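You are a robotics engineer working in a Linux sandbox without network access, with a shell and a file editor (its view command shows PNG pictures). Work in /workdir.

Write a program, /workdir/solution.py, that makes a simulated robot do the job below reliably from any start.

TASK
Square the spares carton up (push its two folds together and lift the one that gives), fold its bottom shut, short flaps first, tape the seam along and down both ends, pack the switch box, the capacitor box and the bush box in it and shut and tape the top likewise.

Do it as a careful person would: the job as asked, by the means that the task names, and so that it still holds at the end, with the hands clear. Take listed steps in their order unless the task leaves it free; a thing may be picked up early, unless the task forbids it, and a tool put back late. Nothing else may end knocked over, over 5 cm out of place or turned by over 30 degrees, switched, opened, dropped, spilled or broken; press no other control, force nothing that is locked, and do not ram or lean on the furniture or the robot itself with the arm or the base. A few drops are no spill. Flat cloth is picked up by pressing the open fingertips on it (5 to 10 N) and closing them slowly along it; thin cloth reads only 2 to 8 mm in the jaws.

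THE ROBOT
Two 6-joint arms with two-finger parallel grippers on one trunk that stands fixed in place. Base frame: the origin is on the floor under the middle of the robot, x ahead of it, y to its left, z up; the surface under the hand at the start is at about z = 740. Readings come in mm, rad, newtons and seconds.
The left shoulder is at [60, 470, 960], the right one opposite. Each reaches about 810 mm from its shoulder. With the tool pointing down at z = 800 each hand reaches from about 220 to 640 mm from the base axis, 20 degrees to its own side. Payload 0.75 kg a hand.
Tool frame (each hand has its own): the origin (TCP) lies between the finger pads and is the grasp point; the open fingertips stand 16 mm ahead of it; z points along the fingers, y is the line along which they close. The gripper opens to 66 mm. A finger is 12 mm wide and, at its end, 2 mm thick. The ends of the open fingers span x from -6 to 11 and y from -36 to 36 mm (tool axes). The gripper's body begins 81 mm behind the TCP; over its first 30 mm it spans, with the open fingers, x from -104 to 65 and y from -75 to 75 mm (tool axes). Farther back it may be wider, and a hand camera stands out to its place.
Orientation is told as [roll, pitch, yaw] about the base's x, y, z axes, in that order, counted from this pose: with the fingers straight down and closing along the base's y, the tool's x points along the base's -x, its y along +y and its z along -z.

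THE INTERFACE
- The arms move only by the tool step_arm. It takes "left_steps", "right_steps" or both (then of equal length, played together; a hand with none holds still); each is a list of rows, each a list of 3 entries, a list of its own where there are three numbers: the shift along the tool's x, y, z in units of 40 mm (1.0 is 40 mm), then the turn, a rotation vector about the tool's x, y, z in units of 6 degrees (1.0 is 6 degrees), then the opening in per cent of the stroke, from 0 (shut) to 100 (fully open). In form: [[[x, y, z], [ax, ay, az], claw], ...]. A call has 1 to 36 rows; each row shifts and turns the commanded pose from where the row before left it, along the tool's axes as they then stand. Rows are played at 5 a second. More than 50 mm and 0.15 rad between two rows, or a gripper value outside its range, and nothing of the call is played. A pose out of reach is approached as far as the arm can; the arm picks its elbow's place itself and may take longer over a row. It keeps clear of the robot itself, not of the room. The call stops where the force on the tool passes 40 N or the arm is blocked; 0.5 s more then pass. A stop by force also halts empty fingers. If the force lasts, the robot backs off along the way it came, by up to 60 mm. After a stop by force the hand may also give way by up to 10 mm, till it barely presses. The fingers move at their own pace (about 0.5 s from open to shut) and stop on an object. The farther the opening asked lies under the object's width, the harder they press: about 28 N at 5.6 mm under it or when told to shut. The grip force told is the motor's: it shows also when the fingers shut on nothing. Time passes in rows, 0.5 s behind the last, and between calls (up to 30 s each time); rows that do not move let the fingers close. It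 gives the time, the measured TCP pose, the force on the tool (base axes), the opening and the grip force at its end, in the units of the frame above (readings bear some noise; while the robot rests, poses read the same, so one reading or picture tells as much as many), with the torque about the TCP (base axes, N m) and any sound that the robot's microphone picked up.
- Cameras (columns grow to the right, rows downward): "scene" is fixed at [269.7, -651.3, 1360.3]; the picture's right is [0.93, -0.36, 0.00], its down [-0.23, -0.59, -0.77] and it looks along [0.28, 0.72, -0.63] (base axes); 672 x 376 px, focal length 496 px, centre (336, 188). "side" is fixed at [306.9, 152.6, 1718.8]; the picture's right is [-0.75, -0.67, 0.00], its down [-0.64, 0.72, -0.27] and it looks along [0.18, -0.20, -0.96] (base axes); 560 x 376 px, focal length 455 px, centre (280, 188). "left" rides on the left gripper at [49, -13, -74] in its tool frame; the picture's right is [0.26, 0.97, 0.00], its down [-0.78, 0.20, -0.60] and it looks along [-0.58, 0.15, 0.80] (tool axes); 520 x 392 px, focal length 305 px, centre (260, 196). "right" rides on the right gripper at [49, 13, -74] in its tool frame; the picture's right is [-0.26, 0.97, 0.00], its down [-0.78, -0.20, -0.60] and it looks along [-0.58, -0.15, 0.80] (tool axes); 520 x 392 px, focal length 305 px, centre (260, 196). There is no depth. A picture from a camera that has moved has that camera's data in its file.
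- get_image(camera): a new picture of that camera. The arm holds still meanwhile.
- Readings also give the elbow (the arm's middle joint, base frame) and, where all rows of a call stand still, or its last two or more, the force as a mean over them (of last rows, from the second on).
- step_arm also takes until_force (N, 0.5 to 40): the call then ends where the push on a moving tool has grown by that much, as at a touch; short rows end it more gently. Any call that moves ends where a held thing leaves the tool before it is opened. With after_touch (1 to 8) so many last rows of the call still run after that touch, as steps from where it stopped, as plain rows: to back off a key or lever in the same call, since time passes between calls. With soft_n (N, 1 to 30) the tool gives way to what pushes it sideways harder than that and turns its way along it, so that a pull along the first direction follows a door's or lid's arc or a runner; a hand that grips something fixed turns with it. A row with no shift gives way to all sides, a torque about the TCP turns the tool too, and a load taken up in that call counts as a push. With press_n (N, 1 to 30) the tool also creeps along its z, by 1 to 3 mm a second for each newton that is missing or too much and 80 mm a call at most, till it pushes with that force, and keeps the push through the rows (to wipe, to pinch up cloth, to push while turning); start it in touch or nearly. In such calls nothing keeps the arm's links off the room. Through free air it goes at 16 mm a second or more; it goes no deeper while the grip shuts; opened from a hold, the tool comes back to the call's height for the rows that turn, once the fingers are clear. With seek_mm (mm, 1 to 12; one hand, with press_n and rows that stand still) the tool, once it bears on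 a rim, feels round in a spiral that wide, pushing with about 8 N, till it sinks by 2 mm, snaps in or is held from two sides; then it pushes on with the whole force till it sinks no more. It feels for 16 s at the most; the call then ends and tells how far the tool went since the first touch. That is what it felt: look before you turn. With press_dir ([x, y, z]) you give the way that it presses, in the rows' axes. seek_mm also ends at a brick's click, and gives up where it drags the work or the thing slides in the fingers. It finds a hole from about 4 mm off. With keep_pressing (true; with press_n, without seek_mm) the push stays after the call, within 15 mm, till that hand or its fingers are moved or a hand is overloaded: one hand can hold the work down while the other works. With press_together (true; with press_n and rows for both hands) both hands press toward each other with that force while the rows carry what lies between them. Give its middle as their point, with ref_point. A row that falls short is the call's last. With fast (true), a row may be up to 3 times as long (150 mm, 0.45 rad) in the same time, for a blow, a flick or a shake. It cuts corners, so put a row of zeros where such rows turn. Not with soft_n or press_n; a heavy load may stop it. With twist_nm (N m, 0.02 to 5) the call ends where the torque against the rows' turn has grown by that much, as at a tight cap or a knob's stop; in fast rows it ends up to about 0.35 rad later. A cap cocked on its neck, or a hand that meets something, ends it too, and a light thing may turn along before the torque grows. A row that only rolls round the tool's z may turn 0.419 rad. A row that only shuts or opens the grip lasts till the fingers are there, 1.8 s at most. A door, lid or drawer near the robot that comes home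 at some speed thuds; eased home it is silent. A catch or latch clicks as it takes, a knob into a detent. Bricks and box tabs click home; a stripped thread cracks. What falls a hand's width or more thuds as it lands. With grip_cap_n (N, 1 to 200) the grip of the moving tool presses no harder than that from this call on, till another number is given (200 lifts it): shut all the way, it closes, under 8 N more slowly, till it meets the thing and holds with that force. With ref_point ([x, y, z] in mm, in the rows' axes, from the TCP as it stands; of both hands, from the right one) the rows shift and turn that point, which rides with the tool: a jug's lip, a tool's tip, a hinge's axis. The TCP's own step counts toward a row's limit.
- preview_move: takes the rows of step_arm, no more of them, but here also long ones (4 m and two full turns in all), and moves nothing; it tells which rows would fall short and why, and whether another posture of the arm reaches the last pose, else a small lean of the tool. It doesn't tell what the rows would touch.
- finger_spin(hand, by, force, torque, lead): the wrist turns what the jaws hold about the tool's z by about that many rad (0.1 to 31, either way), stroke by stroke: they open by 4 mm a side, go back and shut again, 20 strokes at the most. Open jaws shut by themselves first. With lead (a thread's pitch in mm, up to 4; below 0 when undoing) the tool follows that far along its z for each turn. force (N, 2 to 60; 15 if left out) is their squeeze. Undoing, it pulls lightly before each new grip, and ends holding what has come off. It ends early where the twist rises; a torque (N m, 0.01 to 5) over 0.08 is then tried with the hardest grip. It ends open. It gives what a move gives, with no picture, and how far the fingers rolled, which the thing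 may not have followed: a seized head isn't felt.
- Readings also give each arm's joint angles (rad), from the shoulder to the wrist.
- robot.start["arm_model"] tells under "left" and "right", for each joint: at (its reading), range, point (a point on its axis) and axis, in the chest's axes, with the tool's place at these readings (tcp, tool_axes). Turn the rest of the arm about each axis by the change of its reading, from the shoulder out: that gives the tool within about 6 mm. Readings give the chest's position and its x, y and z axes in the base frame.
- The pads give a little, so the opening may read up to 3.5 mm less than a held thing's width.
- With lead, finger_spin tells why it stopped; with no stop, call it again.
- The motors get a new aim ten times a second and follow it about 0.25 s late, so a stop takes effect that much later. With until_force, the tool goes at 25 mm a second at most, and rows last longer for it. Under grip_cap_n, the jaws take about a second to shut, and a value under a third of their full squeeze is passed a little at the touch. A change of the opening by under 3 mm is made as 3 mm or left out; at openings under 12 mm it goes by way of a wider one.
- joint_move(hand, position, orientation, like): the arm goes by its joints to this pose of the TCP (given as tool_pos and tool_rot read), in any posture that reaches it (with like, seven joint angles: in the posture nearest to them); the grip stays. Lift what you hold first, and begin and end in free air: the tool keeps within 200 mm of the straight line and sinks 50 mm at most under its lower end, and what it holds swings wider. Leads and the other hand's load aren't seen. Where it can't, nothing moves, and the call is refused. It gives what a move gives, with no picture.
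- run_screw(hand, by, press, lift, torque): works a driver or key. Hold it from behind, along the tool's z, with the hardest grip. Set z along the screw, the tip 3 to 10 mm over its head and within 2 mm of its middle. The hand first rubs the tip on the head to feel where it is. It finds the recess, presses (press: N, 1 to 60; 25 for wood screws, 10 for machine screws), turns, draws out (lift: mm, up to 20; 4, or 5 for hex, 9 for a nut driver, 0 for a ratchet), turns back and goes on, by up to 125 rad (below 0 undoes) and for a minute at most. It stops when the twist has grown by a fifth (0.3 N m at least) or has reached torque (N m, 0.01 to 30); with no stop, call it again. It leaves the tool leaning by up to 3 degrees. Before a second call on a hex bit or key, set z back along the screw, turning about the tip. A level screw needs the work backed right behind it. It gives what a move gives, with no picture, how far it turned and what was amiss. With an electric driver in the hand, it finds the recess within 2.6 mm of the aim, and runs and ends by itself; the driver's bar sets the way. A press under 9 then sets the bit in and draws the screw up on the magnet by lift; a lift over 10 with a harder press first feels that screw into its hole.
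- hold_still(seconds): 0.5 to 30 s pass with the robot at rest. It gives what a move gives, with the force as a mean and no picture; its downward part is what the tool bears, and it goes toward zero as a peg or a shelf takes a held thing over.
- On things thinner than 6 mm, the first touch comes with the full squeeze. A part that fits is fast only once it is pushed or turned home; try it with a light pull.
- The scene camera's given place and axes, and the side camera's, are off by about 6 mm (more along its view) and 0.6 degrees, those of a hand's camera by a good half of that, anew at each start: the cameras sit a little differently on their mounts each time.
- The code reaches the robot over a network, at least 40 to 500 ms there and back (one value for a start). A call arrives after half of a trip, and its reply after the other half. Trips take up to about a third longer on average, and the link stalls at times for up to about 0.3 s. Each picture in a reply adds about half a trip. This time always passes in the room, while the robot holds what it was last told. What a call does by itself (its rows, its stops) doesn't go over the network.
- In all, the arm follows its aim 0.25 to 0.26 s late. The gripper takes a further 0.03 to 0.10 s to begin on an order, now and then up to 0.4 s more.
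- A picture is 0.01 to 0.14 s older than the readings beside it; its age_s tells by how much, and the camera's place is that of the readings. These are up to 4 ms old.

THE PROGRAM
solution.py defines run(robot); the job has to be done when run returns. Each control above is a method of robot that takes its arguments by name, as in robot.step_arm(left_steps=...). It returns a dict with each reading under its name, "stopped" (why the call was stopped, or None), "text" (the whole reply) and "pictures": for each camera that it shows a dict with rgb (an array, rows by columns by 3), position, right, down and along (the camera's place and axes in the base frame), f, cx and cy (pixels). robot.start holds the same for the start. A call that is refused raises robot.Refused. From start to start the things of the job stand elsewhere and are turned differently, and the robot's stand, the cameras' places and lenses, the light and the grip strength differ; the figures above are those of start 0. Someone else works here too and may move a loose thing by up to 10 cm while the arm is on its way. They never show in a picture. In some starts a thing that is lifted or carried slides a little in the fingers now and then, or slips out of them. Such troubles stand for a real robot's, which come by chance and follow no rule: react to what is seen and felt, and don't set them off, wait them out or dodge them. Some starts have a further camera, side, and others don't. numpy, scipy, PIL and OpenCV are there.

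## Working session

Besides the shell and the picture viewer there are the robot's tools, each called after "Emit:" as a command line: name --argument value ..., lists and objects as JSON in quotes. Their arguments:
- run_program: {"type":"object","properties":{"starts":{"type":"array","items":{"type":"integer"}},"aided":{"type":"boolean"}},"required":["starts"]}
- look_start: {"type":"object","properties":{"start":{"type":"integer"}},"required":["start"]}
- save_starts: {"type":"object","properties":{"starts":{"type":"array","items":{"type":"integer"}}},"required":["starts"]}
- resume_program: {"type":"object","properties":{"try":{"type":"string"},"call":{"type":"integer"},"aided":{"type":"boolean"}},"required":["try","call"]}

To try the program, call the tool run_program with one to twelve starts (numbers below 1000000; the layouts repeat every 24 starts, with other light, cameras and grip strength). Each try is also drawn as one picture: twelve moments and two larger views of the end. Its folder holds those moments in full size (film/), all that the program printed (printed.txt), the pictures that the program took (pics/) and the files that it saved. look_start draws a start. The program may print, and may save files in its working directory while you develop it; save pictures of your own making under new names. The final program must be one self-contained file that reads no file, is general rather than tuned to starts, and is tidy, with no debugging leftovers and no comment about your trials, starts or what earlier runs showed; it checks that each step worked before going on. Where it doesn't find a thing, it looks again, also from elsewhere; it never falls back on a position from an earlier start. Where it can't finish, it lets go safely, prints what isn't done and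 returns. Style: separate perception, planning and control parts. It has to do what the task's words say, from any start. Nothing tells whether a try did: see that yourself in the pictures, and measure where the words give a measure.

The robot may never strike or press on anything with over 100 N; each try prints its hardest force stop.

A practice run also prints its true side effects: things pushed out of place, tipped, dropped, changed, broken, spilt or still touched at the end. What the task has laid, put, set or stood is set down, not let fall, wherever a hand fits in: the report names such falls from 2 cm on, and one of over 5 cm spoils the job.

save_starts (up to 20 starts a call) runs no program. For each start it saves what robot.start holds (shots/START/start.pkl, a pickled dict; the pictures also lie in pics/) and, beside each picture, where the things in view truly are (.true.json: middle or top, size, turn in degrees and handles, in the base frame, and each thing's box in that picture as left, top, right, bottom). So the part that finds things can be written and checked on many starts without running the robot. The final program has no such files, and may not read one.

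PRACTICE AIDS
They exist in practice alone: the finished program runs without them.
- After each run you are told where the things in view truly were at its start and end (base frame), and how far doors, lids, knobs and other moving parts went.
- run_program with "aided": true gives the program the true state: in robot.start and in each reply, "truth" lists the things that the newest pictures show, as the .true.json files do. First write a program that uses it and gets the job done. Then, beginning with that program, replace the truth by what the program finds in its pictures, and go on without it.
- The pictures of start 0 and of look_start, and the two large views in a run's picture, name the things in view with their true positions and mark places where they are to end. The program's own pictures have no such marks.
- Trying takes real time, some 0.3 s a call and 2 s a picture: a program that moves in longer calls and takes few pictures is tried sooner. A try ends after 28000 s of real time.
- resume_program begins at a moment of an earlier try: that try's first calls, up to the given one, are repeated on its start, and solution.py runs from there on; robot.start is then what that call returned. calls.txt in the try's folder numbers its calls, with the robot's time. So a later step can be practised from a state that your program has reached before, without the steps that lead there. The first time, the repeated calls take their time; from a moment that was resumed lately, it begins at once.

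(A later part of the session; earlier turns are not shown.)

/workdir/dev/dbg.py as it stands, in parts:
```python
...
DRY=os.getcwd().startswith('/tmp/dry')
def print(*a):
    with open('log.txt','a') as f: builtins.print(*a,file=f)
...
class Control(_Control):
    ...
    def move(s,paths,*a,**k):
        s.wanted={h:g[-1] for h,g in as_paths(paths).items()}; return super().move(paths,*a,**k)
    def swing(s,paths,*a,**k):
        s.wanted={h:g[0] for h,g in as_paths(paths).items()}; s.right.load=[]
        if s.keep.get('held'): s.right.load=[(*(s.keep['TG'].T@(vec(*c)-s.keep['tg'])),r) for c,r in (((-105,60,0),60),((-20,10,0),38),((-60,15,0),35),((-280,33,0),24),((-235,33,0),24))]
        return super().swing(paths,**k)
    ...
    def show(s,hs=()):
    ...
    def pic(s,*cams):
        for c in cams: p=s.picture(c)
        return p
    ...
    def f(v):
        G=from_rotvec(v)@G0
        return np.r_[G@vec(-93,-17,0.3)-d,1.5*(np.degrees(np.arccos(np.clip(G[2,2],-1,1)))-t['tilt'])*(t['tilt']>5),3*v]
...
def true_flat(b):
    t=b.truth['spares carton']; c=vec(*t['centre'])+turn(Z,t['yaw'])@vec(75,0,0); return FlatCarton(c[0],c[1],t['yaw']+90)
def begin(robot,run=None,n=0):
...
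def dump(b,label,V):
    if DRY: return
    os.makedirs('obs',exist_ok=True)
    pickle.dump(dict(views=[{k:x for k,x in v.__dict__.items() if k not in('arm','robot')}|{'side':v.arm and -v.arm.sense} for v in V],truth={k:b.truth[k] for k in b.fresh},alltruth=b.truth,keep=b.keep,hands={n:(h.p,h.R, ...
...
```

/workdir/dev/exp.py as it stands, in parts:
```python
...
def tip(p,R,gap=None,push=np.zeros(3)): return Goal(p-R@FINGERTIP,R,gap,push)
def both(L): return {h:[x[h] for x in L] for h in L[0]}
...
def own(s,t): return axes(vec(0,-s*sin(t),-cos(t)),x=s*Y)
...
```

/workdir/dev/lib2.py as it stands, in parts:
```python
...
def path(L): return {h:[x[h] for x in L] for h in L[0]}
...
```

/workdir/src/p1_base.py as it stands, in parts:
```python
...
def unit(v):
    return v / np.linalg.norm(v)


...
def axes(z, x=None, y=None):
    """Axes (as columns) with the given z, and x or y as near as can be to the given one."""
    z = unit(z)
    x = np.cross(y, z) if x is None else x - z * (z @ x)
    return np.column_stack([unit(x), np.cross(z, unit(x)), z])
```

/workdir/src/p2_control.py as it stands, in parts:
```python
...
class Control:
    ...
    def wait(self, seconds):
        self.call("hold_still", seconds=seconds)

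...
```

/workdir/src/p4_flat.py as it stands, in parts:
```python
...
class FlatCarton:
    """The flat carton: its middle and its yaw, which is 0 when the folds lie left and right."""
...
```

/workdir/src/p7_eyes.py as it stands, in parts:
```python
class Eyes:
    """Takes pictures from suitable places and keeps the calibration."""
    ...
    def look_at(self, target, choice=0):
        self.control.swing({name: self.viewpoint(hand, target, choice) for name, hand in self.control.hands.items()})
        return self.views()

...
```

Emit:
run_program --starts '[1,6,5,19,11,7]' --aided true

```text
start 1: the program ran to its end; ended at 158 s after 76 calls; force stops 3, the hardest at 44 N; side effects: none; picture: runs/061_start1/film.png
truly, at the start (base frame, mm): spares carton middle [402.0, 4.0, 742.0], turned -81.0 degrees; switch box middle [524.0, 292.0, 762.0], turned -69.0 degrees; spares carton inside top [360.0, -3.0, 818.0], turned -81.0 degrees; capacitor box middle [361.0, 242.0, 761.0], turned -76.0 degrees; bush box middle [442.0, 267.0, 759.0], turned -73.0 degrees; spares tray middle [442.0, 267.0, 746.0], turned -73.0 degrees; spares carton front bottom flap middle [316.0, -10.0, 742.0], turned to 0.0 degrees (shut 90.0, open 0.0); spares carton left bottom flap middle [315.0, 26.0, 748.0], turned to 0.0 degrees (shut 90.0, open 0.0); spares carton left wall middle [396.0, 39.0, 748.0], turned to 2.0 degrees (shut 90.0, open 0.0); spares carton back bottom flap middle [340.0, -158.0, 751.0], turned to 0.0 degrees (shut 90.0, open 0.0); spares carton back wall middle [425.0, -144.0, 751.0], turned to 178.0 degrees (shut 90.0, open 0.0); spares carton left top flap middle [478.0, 52.0, 748.0], turned to 0.0 degrees (shut 90.0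, open 0.0); spares carton front top flap middle [487.0, 17.0, 742.0], turned to 0.0 degrees (shut 90.0, open 0.0); spares carton back top flap middle [511.0, -131.0, 751.0], turned to 0.0 degrees (shut 90.0, open 0.0); spares carton right top flap middle [512.0, -166.0, 744.0], turned to -0.0 degrees (shut 90.0, open 0.0); red tape gun middle [435.0, -321.0, 769.0], turned 13.0 degrees
truly, at the end (base frame, mm): spares carton middle [450.0, 7.0, 742.0], turned -86.0 degrees; switch box middle [524.0, 292.0, 762.0], turned -69.0 degrees; spares carton inside top [408.0, 5.0, 818.0], turned -86.0 degrees; capacitor box middle [361.0, 242.0, 761.0], turned -76.0 degrees; bush box middle [442.0, 267.0, 759.0], turned -73.0 degrees; spares carton back bottom flap middle [373.0, -148.0, 751.0], turned to 0.0 degrees (shut 90.0, open 0.0); spares carton left bottom flap middle [365.0, 37.0, 748.0], turned to 0.0 degrees (shut 90.0, open 0.0); spares carton front bottom flap middle [363.0, 2.0, 742.0], turned to 0.1 degrees (shut 90.0, open 0.0); red tape gun middle [463.0, -311.0, 769.0], turned -4.0 degrees; spares carton back wall middle [459.0, -142.0, 751.0], turned to 178.0 degrees (shut 90.0, open 0.0); spares carton left wall middle [447.0, 42.0, 748.0], turned to 2.0 degrees (shut 90.0, open 0.0); spares tray middle [442.0, 267.0, 746.0], turned -73.0 degrees; spares carton back top flap middle [545.0, -137.0, 751.0], turned to 0.0 degrees (shut 90.0, open 0.0); spares carton left top flap middle [530.0, 47.0, 748.0], turned to 0.0 degrees (shut 90.0, open 0.0); spares carton front top flap middle [536.0, 13.0, 742.0], turned to 0.1 degrees (shut 90.0, open 0.0)
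truly, parts that move: spares carton front bottom flap turns from 90 (shut) to 0 (open) degrees: 0 at the start, 0 to 0.1 on the way, 0.1 at the end; spares carton left bottom flap turns from 90 (shut) to 0 (open) degrees: 0 at the start, 0 to 0 on the way, 0 at the end; spares carton left wall turns from 90 (shut) to 0 (open) degrees: 2 at the start, 2 to 2 on the way, 2 at the end; spares carton back bottom flap turns from 90 (shut) to 0 (open) degrees: 0 at the start, 0 to 0 on the way, 0 at the end; spares carton back wall turns from 90 (shut) to 0 (open) degrees: 178 at the start, 178 to 178 on the way, 178 at the end; spares carton left top flap turns from 90 (shut) to 0 (open) degrees: 0 at the start, 0 to 0 on the way, 0 at the end; spares carton front top flap turns from 90 (shut) to 0 (open) degrees: 0 at the start, 0 to 0.1 on the way, 0.1 at the end; spares carton back top flap turns from 90 (shut) to 0 (open) degrees: 0 at the start, 0 to 0 on the way, 0 at the end

start 6: the program ran to its end; ended at 124 s after 76 calls; force stops 1, the hardest at 50 N; side effects: none; picture: runs/061_start6/film.png
truly, at the start (base frame, mm): spares carton middle [471.0, 52.0, 742.0], turned -89.0 degrees; switch box middle [567.0, 272.0, 762.0], turned -79.0 degrees; spares carton inside top [429.0, 51.0, 818.0], turned -89.0 degrees; capacitor box middle [398.0, 249.0, 761.0], turned -86.0 degrees; bush box middle [483.0, 260.0, 759.0], turned -82.0 degrees; spares carton back bottom flap middle [387.0, -99.0, 751.0], turned to 0.0 degrees (shut 90.0, open 0.0); spares carton front bottom flap middle [384.0, 51.0, 742.0], turned to 0.0 degrees (shut 90.0, open 0.0); spares carton left bottom flap middle [388.0, 86.0, 748.0], turned to 0.0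 degrees (shut 90.0, open 0.0); spares carton back wall middle [473.0, -98.0, 751.0], turned to 178.0 degrees (shut 90.0, open 0.0); spares carton left wall middle [470.0, 87.0, 748.0], turned to 2.0 degrees (shut 90.0, open 0.0); spares tray middle [483.0, 260.0, 746.0], turned -82.0 degrees; spares carton back top flap middle [559.0, -97.0, 751.0], turned to 0.0 degrees (shut 90.0, open 0.0); spares carton front top flap middle [557.0, 53.0, 742.0], turned to 0.0 degrees (shut 90.0, open 0.0); spares carton left top flap middle [553.0, 88.0, 748.0], turned to 0.0 degrees (shut 90.0, open 0.0); red tape gun middle [436.0, -309.0, 769.0], turned 13.0 degrees
truly, at the end (base frame, mm): switch box middle [567.0, 272.0, 762.0], turned -79.0 degrees; spares carton inside top [409.0, 36.0, 818.0], turned -93.0 degrees; capacitor box middle [398.0, 249.0, 761.0], turned -86.0 degrees; bush box middle [483.0, 260.0, 759.0], turned -82.0 degrees; spares tray middle [483.0, 260.0, 746.0], turned -82.0 degrees; spares carton left wall middle [453.0, 69.0, 748.0], turned to 2.0 degrees (shut 90.0, open 0.0); spares carton left bottom flap middle [371.0, 74.0, 748.0], turned to 0.0 degrees (shut 90.0, open 0.0); spares carton right bottom flap middle [358.0, -146.0, 744.0], turned to -0.0 degrees (shut 90.0, open 0.0); spares carton left top flap middle [535.0, 64.0, 748.0], turned to 0.0 degrees (shut 90.0, open 0.0); spares carton back bottom flap middle [356.0, -111.0, 751.0], turned to 0.0 degrees (shut 90.0, open 0.0); spares carton front bottom flap middle [365.0, 39.0, 742.0], turned to 0.1 degrees (shut 90.0, open 0.0); spares carton front top flap middle [537.0, 29.0, 742.0], turned to 0.1 degrees (shut 90.0, open 0.0); red tape gun middle [440.0, -298.0, 769.0], turned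 11.0 degrees; spares carton back wall middle [443.0, -116.0, 751.0], turned to 178.0 degrees (shut 90.0, open 0.0); spares carton back top flap middle [529.0, -120.0, 751.0], turned to 0.0 degrees (shut 90.0, open 0.0)
truly, parts that move: spares carton back bottom flap turns from 90 (shut) to 0 (open) degrees: 0 at the start, 0 to 0 on the way, 0 at the end; spares carton front bottom flap turns from 90 (shut) to 0 (open) degrees: 0 at the start, 0 to 0.1 on the way, 0.1 at the end; spares carton left bottom flap turns from 90 (shut) to 0 (open) degrees: 0 at the start, 0 to 0 on the way, 0 at the end; spares carton back wall turns from 90 (shut) to 0 (open) degrees: 178 at the start, 178 to 178 on the way, 178 at the end; spares carton left wall turns from 90 (shut) to 0 (open) degrees: 2 at the start, 2 to 2 on the way, 2 at the end; spares carton back top flap turns from 90 (shut) to 0 (open) degrees: 0 at the start, 0 to 0 on the way, 0 at the end; spares carton front top flap turns from 90 (shut) to 0 (open) degrees: 0 at the start, 0 to 0.1 on the way, 0.1 at the end; spares carton left top flap turns from 90 (shut) to 0 (open) degrees: 0 at the start, 0 to 0 on the way, 0 at the end

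start 5: the program ran to its end; ended at 138 s after 78 calls; force stops 1, the hardest at 41 N; side effects: none; picture: runs/061_start5/film.png
truly, at the start (base frame, mm): spares carton middle [414.0, 57.0, 742.0], turned -71.0 degrees; switch box middle [523.0, 272.0, 762.0], turned -97.0 degrees; spares carton inside top [374.0, 43.0, 818.0], turned -71.0 degrees; capacitor box middle [356.0, 304.0, 761.0], turned -104.0 degrees; bush box middle [439.0, 288.0, 759.0], turned -101.0 degrees; spares tray middle [439.0, 288.0, 746.0], turned -101.0 degrees; spares carton back bottom flap middle [382.0, -113.0, 751.0], turned to 0.0 degrees (shut 90.0, open 0.0); spares carton front bottom flap middle [333.0, 28.0, 742.0], turned to 0.0 degrees (shut 90.0, open 0.0); spares carton left bottom flap middle [325.0, 63.0, 748.0], turned to 0.0 degrees (shut 90.0, open 0.0); spares carton left top flap middle [480.0, 117.0, 748.0], turned to 0.0 degrees (shut 90.0, open 0.0); spares carton left wall middle [403.0, 90.0, 748.0], turned to 2.0 degrees (shut 90.0, open 0.0); spares carton back wall middle [464.0, -85.0, 751.0], turned to 178.0 degrees (shut 90.0, open 0.0); spares carton front top flap middle [496.0, 85.0, 742.0], turned to 0.0 degrees (shut 90.0, open 0.0); spares carton back top flap middle [545.0, -56.0, 751.0], turned to 0.0 degrees (shut 90.0, open 0.0); red tape gun middle [462.0, -311.0, 769.0], turned -11.0 degrees
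truly, at the end (base frame, mm): spares carton middle [455.0, -3.0, 742.0], turned -83.0 degrees; switch box middle [523.0, 272.0, 762.0], turned -97.0 degrees; spares carton inside top [414.0, -8.0, 818.0], turned -83.0 degrees; capacitor box middle [356.0, 304.0, 761.0], turned -104.0 degrees; bush box middle [439.0, 288.0, 759.0], turned -101.0 degrees; spares carton back bottom flap middle [387.0, -162.0, 751.0], turned to 0.0 degrees (shut 90.0, open 0.0); spares carton back wall middle [473.0, -152.0, 751.0], turned to 178.0 degrees (shut 90.0, open 0.0); spares carton left bottom flap middle [369.0, 22.0, 748.0], turned to 0.2 degrees (shut 90.0, open 0.0); spares carton front bottom flap middle [370.0, -13.0, 742.0], turned to 0.1 degrees (shut 90.0, open 0.0); red tape gun middle [469.0, -308.0, 769.0], turned -21.0 degrees; spares carton back top flap middle [559.0, -141.0, 751.0], turned to 0.0 degrees (shut 90.0, open 0.0); spares carton left wall middle [451.0, 32.0, 748.0], turned to 2.0 degrees (shut 90.0, open 0.0); spares tray middle [439.0, 288.0, 746.0], turned -101.0 degrees; spares carton front top flap middle [541.0, 7.0, 742.0], turned to 0.1 degrees (shut 90.0, open 0.0); spares carton left top flap middle [533.0, 42.0, 748.0], turned to 0.0 degrees (shut 90.0, open 0.0)
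truly, parts that move: spares carton back bottom flap turns from 90 (shut) to 0 (open) degrees: 0 at the start, 0 to 0 on the way, 0 at the end; spares carton front bottom flap turns from 90 (shut) to 0 (open) degrees: 0 at the start, 0 to 0.1 on the way, 0.1 at the end; spares carton left bottom flap turns from 90 (shut) to 0 (open) degrees: 0 at the start, 0 to 0.2 on the way, 0.2 at the end; spares carton left top flap turns from 90 (shut) to 0 (open) degrees: 0 at the start, 0 to 0 on the way, 0 at the end; spares carton left wall turns from 90 (shut) to 0 (open) degrees: 2 at the start, 2 to 2 on the way, 2 at the end; spares carton back wall turns from 90 (shut) to 0 (open) degrees: 178 at the start, 178 to 178 on the way, 178 at the end; spares carton front top flap turns from 90 (shut) to 0 (open) degrees: 0 at the start, 0 to 0.1 on the way, 0.1 at the end; spares carton back top flap turns from 90 (shut) to 0 (open) degrees: 0 at the start, 0 to 0 on the way, 0 at the end

start 19: the program ran to its end; ended at 135 s after 76 calls; force stops 1, the hardest at 40 N; side effects: none; picture: runs/061_start19/film.png
truly, at the start (base frame, mm): spares carton middle [432.0, 49.0, 742.0], turned -113.0 degrees; switch box middle [539.0, 296.0, 762.0], turned -83.0 degrees; spares carton inside top [393.0, 66.0, 818.0], turned -113.0 degrees; capacitor box middle [369.0, 286.0, 761.0], turned -90.0 degrees; bush box middle [454.0, 291.0, 759.0], turned -87.0 degrees; spares carton back bottom flap middle [293.0, -55.0, 751.0], turned to 0.0 degrees (shut 90.0, open 0.0); spares carton back wall middle [373.0, -89.0, 751.0], turned to 178.0 degrees (shut 90.0, open 0.0); spares carton right wall middle [359.0, -121.0, 744.0], turned to 2.0 degrees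 (shut 90.0, open 0.0); spares carton front bottom flap middle [352.0, 83.0, 742.0], turned to 0.0 degrees (shut 90.0, open 0.0); spares tray middle [454.0, 291.0, 746.0], turned -87.0 degrees; spares carton left bottom flap middle [370.0, 114.0, 748.0], turned to 0.0 degrees (shut 90.0, open 0.0); spares carton left wall middle [445.0, 82.0, 748.0], turned to 2.0 degrees (shut 90.0, open 0.0); spares carton back top flap middle [452.0, -122.0, 751.0], turned to 0.0 degrees (shut 90.0, open 0.0); spares carton right top flap middle [435.0, -153.0, 744.0], turned to -0.0 degrees (shut 90.0, open 0.0); spares carton front top flap middle [511.0, 15.0, 742.0], turned to 0.0 degrees (shut 90.0, open 0.0); spares carton left top flap middle [521.0, 49.0, 748.0], turned to 0.0 degrees (shut 90.0, open 0.0)
truly, at the end (base frame, mm): switch box middle [539.0, 296.0, 762.0], turned -83.0 degrees; spares carton inside top [408.0, 37.0, 818.0], turned -93.0 degrees; capacitor box middle [369.0, 286.0, 761.0], turned -90.0 degrees; bush box middle [454.0, 291.0, 759.0], turned -87.0 degrees; spares carton left bottom flap middle [369.0, 74.0, 748.0], turned to 0.0 degrees (shut 90.0, open 0.0); spares carton left wall middle [452.0, 70.0, 748.0], turned to 2.0 degrees (shut 90.0, open 0.0); spares tray middle [454.0, 291.0, 746.0], turned -87.0 degrees; spares carton back bottom flap middle [356.0, -111.0, 751.0], turned to 0.0 degrees (shut 90.0, open 0.0); spares carton right bottom flap middle [358.0, -146.0, 744.0], turned to -0.0 degrees (shut 90.0, open 0.0); spares carton front bottom flap middle [364.0, 39.0, 742.0], turned to 0.1 degrees (shut 90.0, open 0.0); spares carton left top flap middle [534.0, 65.0, 748.0], turned to 0.0 degrees (shut 90.0, open 0.0); spares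 carton back wall middle [442.0, -115.0, 751.0], turned to 178.0 degrees (shut 90.0, open 0.0); spares carton right wall middle [440.0, -150.0, 744.0], turned to 2.0 degrees (shut 90.0, open 0.0); spares carton front top flap middle [536.0, 30.0, 742.0], turned to 0.1 degrees (shut 90.0, open 0.0); red tape gun middle [438.0, -358.0, 769.0], turned -9.0 degrees; spares carton right top flap middle [523.0, -154.0, 744.0], turned to 0.1 degrees (shut 90.0, open 0.0)
truly, parts that move: spares carton back bottom flap turns from 90 (shut) to 0 (open) degrees: 0 at the start, 0 to 0 on the way, 0 at the end; spares carton back wall turns from 90 (shut) to 0 (open) degrees: 178 at the start, 178 to 178 on the way, 178 at the end; spares carton right wall turns from 90 (shut) to 0 (open) degrees: 2 at the start, 2 to 2 on the way, 2 at the end; spares carton front bottom flap turns from 90 (shut) to 0 (open) degrees: 0 at the start, 0 to 0.1 on the way, 0.1 at the end; spares carton left bottom flap turns from 90 (shut) to 0 (open) degrees: 0 at the start, 0 to 0 on the way, 0 at the end; spares carton left wall turns from 90 (shut) to 0 (open) degrees: 2 at the start, 2 to 2 on the way, 2 at the end; spares carton back top flap turns from 90 (shut) to 0 (open) degrees: 0 at the start, 0 to 0 on the way, 0 at the end; spares carton right top flap turns from 90 (shut) to 0 (open) degrees: -0 at the start, -0 to 0.1 on the way, 0.1 at the end

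start 11: the program ran to its end; ended at 134 s after 76 calls; force stops 3, the hardest at 43 N; side effects: none; picture: runs/061_start11/film.png
truly, at the start (base frame, mm): spares carton middle [437.0, -16.0, 742.0], turned -78.0 degrees; switch box middle [514.0, 233.0, 762.0], turned -84.0 degrees; spares carton inside top [395.0, -24.0, 818.0], turned -78.0 degrees; capacitor box middle [344.0, 226.0, 761.0], turned -91.0 degrees; bush box middle [429.0, 230.0, 759.0], turned -88.0 degrees; spares tray middle [429.0, 230.0, 746.0], turned -88.0 degrees; spares carton left bottom flap middle [349.0, 2.0, 748.0], turned to 0.0 degrees (shut 90.0, open 0.0); spares carton front bottom flap middle [352.0, -33.0, 742.0], turned to 0.0 degrees (shut 90.0, open 0.0); spares carton left wall middle [429.0, 19.0, 748.0], turned to 2.0 degrees (shut 90.0, open 0.0); spares carton back bottom flap middle [383.0, -180.0, 751.0], turned to 0.0 degrees (shut 90.0, open 0.0); spares carton left top flap middle [510.0, 35.0, 748.0], turned to 0.0 degrees (shut 90.0, open 0.0); spares carton right bottom flap middle [394.0, -214.0, 744.0], turned to -0.0 degrees (shut 90.0, open 0.0); spares carton back wall middle [467.0, -163.0, 751.0], turned to 178.0 degrees (shut 90.0, open 0.0); spares carton front top flap middle [521.0, 2.0, 742.0], turned to 0.0 degrees (shut 90.0, open 0.0); spares carton back top flap middle [552.0, -145.0, 751.0], turned to 0.0 degrees (shut 90.0, open 0.0); spares carton right top flap middle [555.0, -180.0, 744.0], turned to -0.0 degrees (shut 90.0, open 0.0)
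truly, at the end (base frame, mm): switch box middle [514.0, 233.0, 762.0], turned -84.0 degrees; spares carton inside top [400.0, 17.0, 818.0], turned -91.0 degrees; capacitor box middle [344.0, 226.0, 761.0], turned -91.0 degrees; bush box middle [429.0, 230.0, 759.0], turned -88.0 degrees; spares carton left bottom flap middle [361.0, 52.0, 748.0], turned to 0.0 degrees (shut 90.0, open 0.0); spares carton front bottom flap middle [356.0, 17.0, 742.0], turned to 0.1 degrees (shut 90.0, open 0.0); spares carton right bottom flap middle [357.0, -168.0, 744.0], turned to 0.0 degrees (shut 90.0, open 0.0); spares carton back bottom flap middle [354.0, -133.0, 751.0], turned to 0.0 degrees (shut 90.0, open 0.0); spares carton left wall middle [443.0, 51.0, 748.0], turned to 2.0 degrees (shut 90.0, open 0.0); spares tray middle [429.0, 230.0, 746.0], turned -88.0 degrees; spares carton right wall middle [440.0, -169.0, 744.0], turned to 2.0 degrees (shut 90.0, open 0.0); spares carton back wall middle [440.0, -134.0, 751.0], turned to 178.0 degrees (shut 90.0, open 0.0); spares carton left top flap middle [525.0, 50.0, 748.0], turned to 0.0 degrees (shut 90.0, open 0.0); spares carton front top flap middle [529.0, 15.0, 742.0], turned to 0.1 degrees (shut 90.0, open 0.0); red tape gun middle [480.0, -300.0, 769.0], turned -7.0 degrees; spares carton back top flap middle [526.0, -135.0, 751.0], turned to 0.0 degrees (shut 90.0, open 0.0)
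truly, parts that move: spares carton left bottom flap turns from 90 (shut) to 0 (open) degrees: 0 at the start, 0 to 0 on the way, 0 at the end; spares carton front bottom flap turns from 90 (shut) to 0 (open) degrees: 0 at the start, 0 to 0.1 on the way, 0.1 at the end; spares carton left wall turns from 90 (shut) to 0 (open) degrees: 2 at the start, 2 to 2 on the way, 2 at the end; spares carton back bottom flap turns from 90 (shut) to 0 (open) degrees: 0 at the start, 0 to 0 on the way, 0 at the end; spares carton left top flap turns from 90 (shut) to 0 (open) degrees: 0 at the start, 0 to 0 on the way, 0 at the end; spares carton right bottom flap turns from 90 (shut) to 0 (open) degrees: -0 at the start, -0 to -0 on the way, 0 at the end; spares carton back wall turns from 90 (shut) to 0 (open) degrees: 178 at the start, 178 to 178 on the way, 178 at the end; spares carton front top flap turns from 90 (shut) to 0 (open) degrees: 0 at the start, 0 to 0.1 on the way, 0.1 at the end

start 7: the program ran to its end; ended at 141 s after 76 calls; force stops 1, the hardest at 42 N; side effects: none; picture: runs/061_start7/film.png
truly, at the start (base frame, mm): spares carton middle [437.0, 4.0, 742.0], turned -108.0 degrees; switch box middle [544.0, 264.0, 762.0], turned -98.0 degrees; spares carton inside top [396.0, 16.0, 818.0], turned -108.0 degrees; capacitor box middle [377.0, 298.0, 761.0], turned -105.0 degrees; bush box middle [460.0, 281.0, 759.0], turned -102.0 degrees; spares carton front bottom flap middle [354.0, 30.0, 742.0], turned to 0.0 degrees (shut 90.0, open 0.0); spares carton back bottom flap middle [308.0, -113.0, 751.0], turned to 0.0 degrees (shut 90.0, open 0.0); spares carton left bottom flap middle [369.0, 62.0, 748.0], turned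 to 0.0 degrees (shut 90.0, open 0.0); spares carton back wall middle [391.0, -139.0, 751.0], turned to 178.0 degrees (shut 90.0, open 0.0); spares carton left wall middle [447.0, 37.0, 748.0], turned to 2.0 degrees (shut 90.0, open 0.0); spares carton front top flap middle [519.0, -23.0, 742.0], turned to 0.0 degrees (shut 90.0, open 0.0); spares carton left top flap middle [526.0, 12.0, 748.0], turned to 0.0 degrees (shut 90.0, open 0.0); spares carton back top flap middle [473.0, -166.0, 751.0], turned to 0.0 degrees (shut 90.0, open 0.0); spares tray middle [460.0, 281.0, 746.0], turned -102.0 degrees; red tape gun middle [445.0, -343.0, 769.0], turned 3.0 degrees
truly, at the end (base frame, mm): spares carton middle [453.0, 20.0, 742.0], turned -92.0 degrees; switch box middle [544.0, 264.0, 762.0], turned -98.0 degrees; spares carton inside top [411.0, 21.0, 818.0], turned -92.0 degrees; capacitor box middle [377.0, 298.0, 761.0], turned -105.0 degrees; bush box middle [460.0, 281.0, 759.0], turned -102.0 degrees; spares carton back bottom flap middle [362.0, -127.0, 751.0], turned to 0.0 degrees (shut 90.0, open 0.0); spares carton right bottom flap middle [365.0, -162.0, 744.0], turned to 0.0 degrees (shut 90.0, open 0.0); spares carton back wall middle [448.0, -130.0, 751.0], turned to 178.0 degrees (shut 90.0, open 0.0); red tape gun middle [445.0, -333.0, 769.0], turned -5.0 degrees; spares carton back top flap middle [535.0, -132.0, 751.0], turned to 0.0 degrees (shut 90.0, open 0.0); spares carton left bottom flap middle [371.0, 58.0, 748.0], turned to 0.3 degrees (shut 90.0, open 0.0); spares carton front bottom flap middle [366.0, 23.0, 742.0], turned to 0.0 degrees (shut 90.0, open 0.0); spares carton left wall middle [454.0, 55.0, 748.0], turned to 2.0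 degrees (shut 90.0, open 0.0); spares carton front top flap middle [539.0, 17.0, 742.0], turned to 0.1 degrees (shut 90.0, open 0.0); spares carton left top flap middle [536.0, 53.0, 748.0], turned to 0.0 degrees (shut 90.0, open 0.0)
truly, parts that move: spares carton front bottom flap turns from 90 (shut) to 0 (open) degrees: 0 at the start, 0 to 0 on the way, 0 at the end; spares carton back bottom flap turns from 90 (shut) to 0 (open) degrees: 0 at the start, 0 to 0 on the way, 0 at the end; spares carton left bottom flap turns from 90 (shut) to 0 (open) degrees: 0 at the start, 0 to 0.3 on the way, 0.3 at the end; spares carton back wall turns from 90 (shut) to 0 (open) degrees: 178 at the start, 178 to 178 on the way, 178 at the end; spares carton left wall turns from 90 (shut) to 0 (open) degrees: 2 at the start, 2 to 2 on the way, 2 at the end; spares carton front top flap turns from 90 (shut) to 0 (open) degrees: 0 at the start, 0 to 0.1 on the way, 0.1 at the end; spares carton left top flap turns from 90 (shut) to 0 (open) degrees: 0 at the start, 0 to 0 on the way, 0 at the end; spares carton back top flap turns from 90 (shut) to 0 (open) degrees: 0 at the start, 0 to 0 on the way, 0 at the end
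```

```bash
cd /workdir; cat > tools/lg.sh <<'E'
#!/bin/bash
# lg.sh RUN START [fromcall] [tocall]
awk -v a=${3:-0} -v b=${4:-9999} '/^#/{n=substr($1,2)+0} n>=a && n<=b' /workdir/runs/$1_start$2/log.txt | sed 's/ B\[- - - -\]//; s/ T\[- - - -\]//; s/ w\[[^]]*\]//' | cut -c1-${W:-200}
E
chmod +x tools/lg.sh; for s in 1 6 5 19 11 7; do grep CAL runs/061_start$s/log.txt | cut -c1-230; done; tools/lg.sh 061 7 27 | sed 's/ || .* a/ a/; s/ B\[.*//'; tools/lg.sh 061 5 36 56 | sed 's/ || .* a/ a/; s/ B\[.*//'
```

```text
CAL miss 0.3 pairs 136 like 0.87 gauge [-2.2  6.6  0. ] 0.9 single [('scene', '[1 0]', 0.81), ('side', '[1 0]', 0.85), ('left', '[0 -1]', 0.8), ('right', '[1 0]', 0.82)]
CAL miss 0.21 pairs 141 like 0.89 gauge [0.7 4.  0. ] 0.2 single [('scene', '[0 0]', 0.89), ('side', '[0 0]', 0.88), ('left', '[0 0]', 0.81), ('right', '[-1 -1]', 0.87)]
CAL miss 0.19 pairs 152 like 0.88 gauge [-2.6  0.1  0. ] 0.5 single [('scene', '[1 1]', 0.8), ('side', '[1 1]', 0.82), ('left', '[0 1]', 0.82), ('right', '[1 -1]', 0.84)]
CAL miss 0.19 pairs 143 like 0.88 gauge [-7.9 -1.2  0. ] -0.4 single [('scene', '[0 -1]', 0.78), ('side', '[0 0]', 0.85), ('left', '[0 1]', 0.85), ('right', '[-2 -1]', 0.82)]
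CAL miss 0.28 pairs 142 like 0.88 gauge [-2.3  5.1  0. ] 0.3 single [('scene', '[0 0]', 0.82), ('side', '[-174 112]', 0.49), ('left', '[-1 1]', 0.85), ('right', '[0 0]', 0.86)]
CAL miss 0.32 pairs 102 like 0.87 gauge [-7.4 -1.3  0. ] 0.0 single [('scene', '[0 1]', 0.78), ('side', '[-1 1]', 0.8), ('left', '[-90 182]', 0.52), ('right', '[-21 77]', 0.33)]
#29 63s |l [447 52 828] e[2 1 2] F[-6 5 1] |r [368 -190 823] e[1 -1 -3] F[-2 -3 1] a2
#30 64s |l [448 52 793] e[2 0 2] F[1 -1 1] |r [370 -188 789] e[2 0 -2] F[0 1 1] a2
#36 69s |l [445 55 765] e[0 4 -3] F[0 2 11] |r [367 -191 765] e[-1 -3 -3] F[-5 -5 19] a2
#37 72s |l [427 94 766] e[-3 -2 -2] F[1 -3 6] |r [434 -165 765] e[4 -9 -3] F[-6 -8 13] a2
#38 73s |l [429 96 813] e[-1 0 -3] F[0 -1 -2] |r [435 -159 812] e[5 -3 -4] F[1 1 -2] a2
FLAT [406.4 -68.7 740. ] -18.0
#44 79s |l [406 134 814] e[-1 0 -2] F[4 -3 -2] |r [408 -269 812] e[2 2 -3] F[3 2 -1] a2
#45 81s |l [407 134 761] e[1 1 3] F[-2 3 5] |r [410 -268 758] e[4 3 0] F[0 2 6] a2
#47 84s |l [396 107 761] e[-11 -15 2] F[-2 3 2] |r [403 -244 757] e[-4 17 0] F[-3 -2 2] a2
#48 88s |l [392 31 763] e[-15 -16 4] F[-2 4 1] |r [403 -305 842] e[-4 19 -4] F[4 2 -2] a2
TRY True False 15 15 0
#50 91s |l [382 21 764] e[-25 -26 6] F[-3 3 1] |r [400 -300 842] e[-6 23 -4] F[2 1 -1] a2
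#52 94s |l [404 40 760] e[-2 -4 5] F[0 1 8] |r [405 -259 867] e[-1 5 -5] F[-4 -2 1] a2
#53 96s |l [406 37 759] e[0 -4 5] F[0 1 6] |r [405 -228 882] e[-1 5 -4] F[-2 -3 0] a2
#54 97s |l [407 32 759] e[0 -4 5] F[1 0 5] |r [404 -194 886] e[-3 5 -5] F[-4 -3 -1] a2
#55 99s |l [406 30 759] e[0 -4 5] F[0 -1 5] |r [404 -172 885] e[-3 5 -3] F[-3 -4 0] a2
#58 107s |r [407 -313 921] e[1 2 -5] F[1 0 -2] a2
#60 110s |r [414 -311 806] e[7 8 8] F[-3 3 19] a2
   STOPPED stopped in row 5 (right hand): the force on the tool passed its limit at 42 N (the readings are from after the stop); the commanded pose is now the measured one
#61 112s |r [423 -307 805] e[17 12 37] F[-1 0 5] a2
#62 118s |r [399 -193 902] e[-8 8 -3] F[-3 -4 1] a2
#63 120s |r [397 -147 892] e[-10 3 -13] F[-4 -3 0] a2
#64 122s |r [396 -146 885] e[-10 0 -19] F[-4 -3 1] a2
#66 125s |l [409 139 881] e[3 0 8] F[2 -2 -2] a2
#67 127s |r [398 -108 868] e[-8 -4 -20] F[-3 -4 0] a2
#68 129s |r [401 -79 842] e[-6 -7 -21] F[-4 -5 0] a2
#71 137s |r [406 -176 945] e[0 -1 -2] F[0 0 -3] a2
#72 139s |l [170 40 1030] e[1 0 8] F[0 1 -2] |r [342 -164 1033] e[1 -1 -2] F[1 0 -2] a2
#76 139s a2
#36 69s |l [391 110 764] e[-3 5 -4] F[-2 2 10] |r [477 -133 764] e[-1 0 -4] F[-1 -2 14] a2
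#37 72s |l [430 101 762] e[0 5 -6] F[-2 3 5] |r [436 -158 766] e[6 -2 -2] F[6 3 5] a2
#38 73s |l [430 99 814] e[0 3 -2] F[0 0 -2] |r [432 -155 812] e[2 1 -4] F[1 1 -2] a2
FLAT [434.6 -30.9 740. ] 0.5
#44 76s |l [436 176 814] e[1 4 -1] F[4 -2 -1] |r [437 -232 812] e[3 1 -4] F[4 3 -2] a2
#45 78s |l [436 174 757] e[1 3 0] F[0 0 1] |r [438 -231 759] e[3 2 2] F[0 1 3] a2
#47 80s |l [426 146 763] e[-9 -16 4] F[-3 4 2] |r [432 -208 760] e[-3 15 3] F[-2 -4 1] a2
#48 84s |l [423 75 764] e[-11 -18 7] F[-2 5 4] |r [427 -264 843] e[-7 22 -3] F[4 2 -1] a2
TRY False False 15 35 0
#50 86s |l [416 66 764] e[-19 -27 8] F[-2 2 2] |r [424 -259 843] e[-11 27 -3] F[3 1 -1] a2
#52 88s |l [429 61 763] e[-5 -7 7] F[-5 6 10] |r [433 -236 870] e[-2 6 -1] F[-3 -3 0] a2
#53 90s |l [435 51 764] e[0 -4 8] F[-3 6 8] |r [433 -214 884] e[-2 5 -2] F[-3 -3 -1] a2
#54 91s |l [436 44 764] e[1 -3 8] F[-3 6 8] |r [432 -197 888] e[-2 5 -2] F[-3 -4 0] a2
```

```bash
cd /workdir
cat > solution.py <<'E'
import sys; sys.path.insert(0,'/workdir/dev')
from exp import *
def blade(s,t): return axes(vec(0,-s*sin(t),-cos(t)),x=-X)
def run(robot):
    b,e=begin(robot,'061_start5',38); lb,rb=True,False
    sweep=[(25,8),(35,0),(25,0),(15,0),(15,-15),(30,-15),(40,-15),(40,10),(40,25),(30,25),(15,25)]
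    b.pic('side'); f=FlatCarton(430,-30,0) if DRY else true_flat(b); x,y=f.middle[:2]
    def two(yl,pr,F,tl,tr,zl=741,down=5):
        pl=vec(x,yl,zl); pr=vec(x,*pr); u=unit(pl-pr)*F
        return dict(left=tip(pl,blade(1,tl) if lb else own(1,tl),0 if lb else 66,-u*(1,1,0)-down*Z),right=tip(pr,blade(-1,tr) if rb else own(-1,tr),0 if rb else 66,u))
    dl=2 if lb else 5; dr=2 if rb else 5
    def angle(): return 55 if DRY else [180-b.truth[k]['now'] if k=='back wall' else b.truth[k]['now'] for k in ('left wall','right wall','back wall') if k in b.fresh][0]
    b.swing(both([two(y+200,(y-200,800),0,12,8,800,down=0),two(y+130,(y-240,820),0,45 if lb else 35,0)]))
    b.move(two(y+198,(y-200,743),0,12,8),10); b.pic('left','side')
    b.move(two(y+183+dl,(y-183-dr,743),2,12,8),4); b.move(two(y+185+dl,(y-185-dr,743),9,12,8),4,rest=2); b.pic('left','side'); yl=y+110
    def P(F,tl,tr): return two(yl+dl,(yl-360-dr,830),F,tl,tr)
    b.move(both([two(y+175+dl,(y-187-dr,815),10,15,8),P(10,*sweep[0])]),8,3); b.pic('side')
    for F,tl,tr in [(F,*sweep[0]) for F in (15,19,23)]+[(23,*t) for t in sweep[1:]]:
        print('TRY',lb,rb,F,tl,tr); b.move(P(F,tl,tr),6,3,rest=3)
        if np.linalg.norm(b.left.tip-b.right.tip)<360 or (DRY and (tl,tr)==sweep[-1]): break
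    b.pic('scene','side')
    if angle()<10: return
    def arc(a,F=3):
        l=np.interp(a,(30,100),(yl,20)); return two(l+dl,(l-220-dr-144*cos(a),731+144*sin(a)),F,np.interp(a,(40,100),(35,50 if lb else 36)),np.interp(a,(30,90),(5,-12))+20*rb,down=3)
    for A in ((45,60),(75,),(90,),(100,)) if lb else ((45,60),(75,),(85,)): b.move(both([arc(a) for a in A]),12,4)
    b.wait(3); b.pic('scene'); l=np.interp(100 if lb else 85,(30,100),(yl,20))
    b.move({'right':[tip(vec(x,l-226-144*cos(a),731+144*sin(a)),own(-1,0) if not rb else blade(-1,15)) for a in (80,60,45)]+[tip(vec(x,l-335,910),own(-1,0) if not rb else blade(-1,15))]},15)
    def top(a,Fh,Fv,up=0): return tip(vec(x,l-195-144*cos(a),747+144*sin(a)+up),own(-1,2),66,vec(0,Fh,-Fv))
    if not lb:
        b.move({'left':tip(vec(x,l+40,830),own(1,35))}); b.swing({'left':tip(vec(x,l+30,800),blade(1,50),0)}); b.move({'left':tip(vec(x,l+2,743),blade(1,50),0,-2*Z)},10)
    b.pic('side'); a0=angle()
    if a0<25: return
    b.swing({'right':top(a0,0,0,30)}); b.move({'right':top(a0,2,4)},6)
    b.move({'right':[top(a0+8,5,6),top(80,6,8)]},8); b.move({'right':[top(90,6,10),top(100,5,13)]},8); b.move({'right':top(102,4,18)},rest=2); b.pic('scene')
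    if angle()<90 and not DRY: return
    b.move({'left':[tip(vec(x,l+35,780),blade(1,50)),tip(vec(x,l+110,860),blade(1,35))]})
    b.move({'right':[top(110,3,18),top(120,2,17)]},8); b.move({'right':[top(130,1,16),top(136,1,16)]},8); b.wait(2); b.pic('scene')
    b.move({'right':[top(120,0,4),top(100,0,2),top(90,0,0),top(90,0,0,40)]},10)
    dump(b,'lying',e.look_at(vec(x,l-110,815))); b.show()
E
cat > tools/d.sh <<'E'
#!/bin/bash
python3 /workdir/tools/dry.py $1 $2 2>&1 | sed 's/#[0-9]* //g' | grep . | grep -v "${X:-table:[89]$}" | tail -${N:-14} | cut -c1-200
E
chmod +x tools/d.sh; tools/d.sh 061_start5 38
```

```text
    dump(b,'lying',e.look_at(vec(x,l-110,815))); b.show()
                   ~~~~~~~~~^^^^^^^^^^^^^^^^^^
  File "/workdir/src/p7_eyes.py", line 44, in look_at
    return self.views()
           ~~~~~~~~~~^^
  File "/workdir/src/p7_eyes.py", line 18, in views
    return [self.view(camera) for camera in (*self.fixed, *hands)]
            ~~~~~~~~~^^^^^^^^
  File "/workdir/src/p7_eyes.py", line 14, in view
    view = View(camera, self.control.picture(camera), self.control.hands.get(camera))
  File "/workdir/src/p3_views.py", line 12, in __init__
    self.camera, self.rgb = camera, np.ascontiguousarray(picture["rgb"], np.uint8)
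                                                         ~~~~~~~^^^^^^^
TypeError: 'NoneType' object is not subscriptable
```

Emit:
resume_program --try "061_start5" --call 38 --aided true

```text
start 5: the program ran to its end; ended at 90 s after 14 calls; force stops 0; side effects: spares carton is still touched; spares carton left is still touched; picture: runs/062_start5/film.png
truly, at the start (base frame, mm): spares carton middle [414.0, 57.0, 742.0], turned -71.0 degrees; switch box middle [523.0, 272.0, 762.0], turned -97.0 degrees; spares carton inside top [374.0, 43.0, 818.0], turned -71.0 degrees; capacitor box middle [356.0, 304.0, 761.0], turned -104.0 degrees; bush box middle [439.0, 288.0, 759.0], turned -101.0 degrees; spares tray middle [439.0, 288.0, 746.0], turned -101.0 degrees; spares carton back bottom flap middle [382.0, -113.0, 751.0], turned to 0.0 degrees (shut 90.0, open 0.0); spares carton front bottom flap middle [333.0, 28.0, 742.0], turned to 0.0 degrees (shut 90.0, open 0.0); spares carton left bottom flap middle [325.0, 63.0, 748.0], turned to 0.0 degrees (shut 90.0, open 0.0); spares carton left top flap middle [480.0, 117.0, 748.0], turned to 0.0 degrees (shut 90.0, open 0.0); spares carton left wall middle [403.0, 90.0, 748.0], turned to 2.0 degrees (shut 90.0, open 0.0); spares carton back wall middle [464.0, -85.0, 751.0], turned to 178.0 degrees (shut 90.0, open 0.0); spares carton front top flap middle [496.0, 85.0, 742.0], turned to 0.0 degrees (shut 90.0, open 0.0); spares carton back top flap middle [545.0, -56.0, 751.0], turned to 0.0 degrees (shut 90.0, open 0.0); red tape gun middle [462.0, -311.0, 769.0], turned -11.0 degrees
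truly, at the end (base frame, mm): spares carton middle [431.0, -53.0, 743.0], turned -83.0 degrees; switch box middle [523.0, 272.0, 762.0], turned -97.0 degrees; spares carton inside top [390.0, -59.0, 820.0], turned -83.0 degrees; capacitor box middle [356.0, 304.0, 761.0], turned -104.0 degrees; bush box middle [439.0, 288.0, 759.0], turned -101.0 degrees; spares carton left wall middle [427.0, -19.0, 750.0], turned to 2.0 degrees (shut 90.0, open 0.0); spares carton back wall middle [450.0, -202.0, 750.0], turned to 178.0 degrees (shut 90.0, open 0.0); spares carton left bottom flap middle [345.0, -29.0, 750.0], turned to 0.0 degrees (shut 90.0, open 0.0); spares carton left top flap middle [509.0, -8.0, 750.0], turned to 0.0 degrees (shut 90.0, open 0.0); spares carton back bottom flap middle [364.0, -213.0, 750.0], turned to 0.0 degrees (shut 90.0, open 0.0); red tape gun middle [469.0, -355.0, 769.0], turned -21.0 degrees; spares carton front bottom flap middle [346.0, -64.0, 743.0], turned to 0.1 degrees (shut 90.0, open 0.0); spares carton front top flap middle [517.0, -43.0, 743.0], turned to 0.1 degrees (shut 90.0, open 0.0); spares carton back top flap middle [536.0, -191.0, 751.0], turned to 0.0 degrees (shut 90.0, open 0.0); spares tray middle [439.0, 288.0, 746.0], turned -101.0 degrees; leaflet middle [811.0, 53.0, 873.0], turned -107.0 degrees
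truly, parts that move: spares carton back bottom flap turns from 90 (shut) to 0 (open) degrees: 0 at the start, 0 to 0 on the way, 0 at the end; spares carton front bottom flap turns from 90 (shut) to 0 (open) degrees: 0 at the start, 0 to 0.1 on the way, 0.1 at the end; spares carton left bottom flap turns from 90 (shut) to 0 (open) degrees: 0 at the start, 0 to 0 on the way, 0 at the end; spares carton left top flap turns from 90 (shut) to 0 (open) degrees: 0 at the start, 0 to 0 on the way, 0 at the end; spares carton left wall turns from 90 (shut) to 0 (open) degrees: 2 at the start, 2 to 2 on the way, 2 at the end; spares carton back wall turns from 90 (shut) to 0 (open) degrees: 178 at the start, 178 to 178 on the way, 178 at the end; spares carton front top flap turns from 90 (shut) to 0 (open) degrees: 0 at the start, 0 to 0.1 on the way, 0.1 at the end; spares carton back top flap turns from 90 (shut) to 0 (open) degrees: 0 at the start, 0 to 0 on the way, 0 at the end
```

```bash
cd /workdir; tools/lg.sh 062 5 | sed 's/ || .* a/ a/; s/ B\[.*//'
```

```text
#40 77s |l [434 173 816] e[0 0 1] F[0 0 1] |r [437 -231 813] e[2 2 -3] F[3 3 -1] a2
#41 79s |l [433 175 752] e[-2 5 -4] F[0 1 5] |r [436 -231 760] e[2 2 1] F[-1 1 4] a2
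#44 81s |l [431 160 753] e[-4 2 -4] F[-3 4 2] |r [437 -219 759] e[2 2 0] F[-3 -4 2] a2
#45 82s |l [431 160 753] e[-4 0 -4] F[1 7 4] |r [437 -219 758] e[2 4 -1] F[1 -9 7] a2
#48 88s |l [420 74 755] e[-14 -14 0] F[-2 3 1] |r [426 -265 844] e[-8 23 -2] F[4 2 -1] a2
TRY True False 15 25 8
#50 89s |l [413 63 757] e[-22 -25 1] F[-4 5 1] |r [425 -261 844] e[-10 27 -1] F[3 1 -2] a2
```

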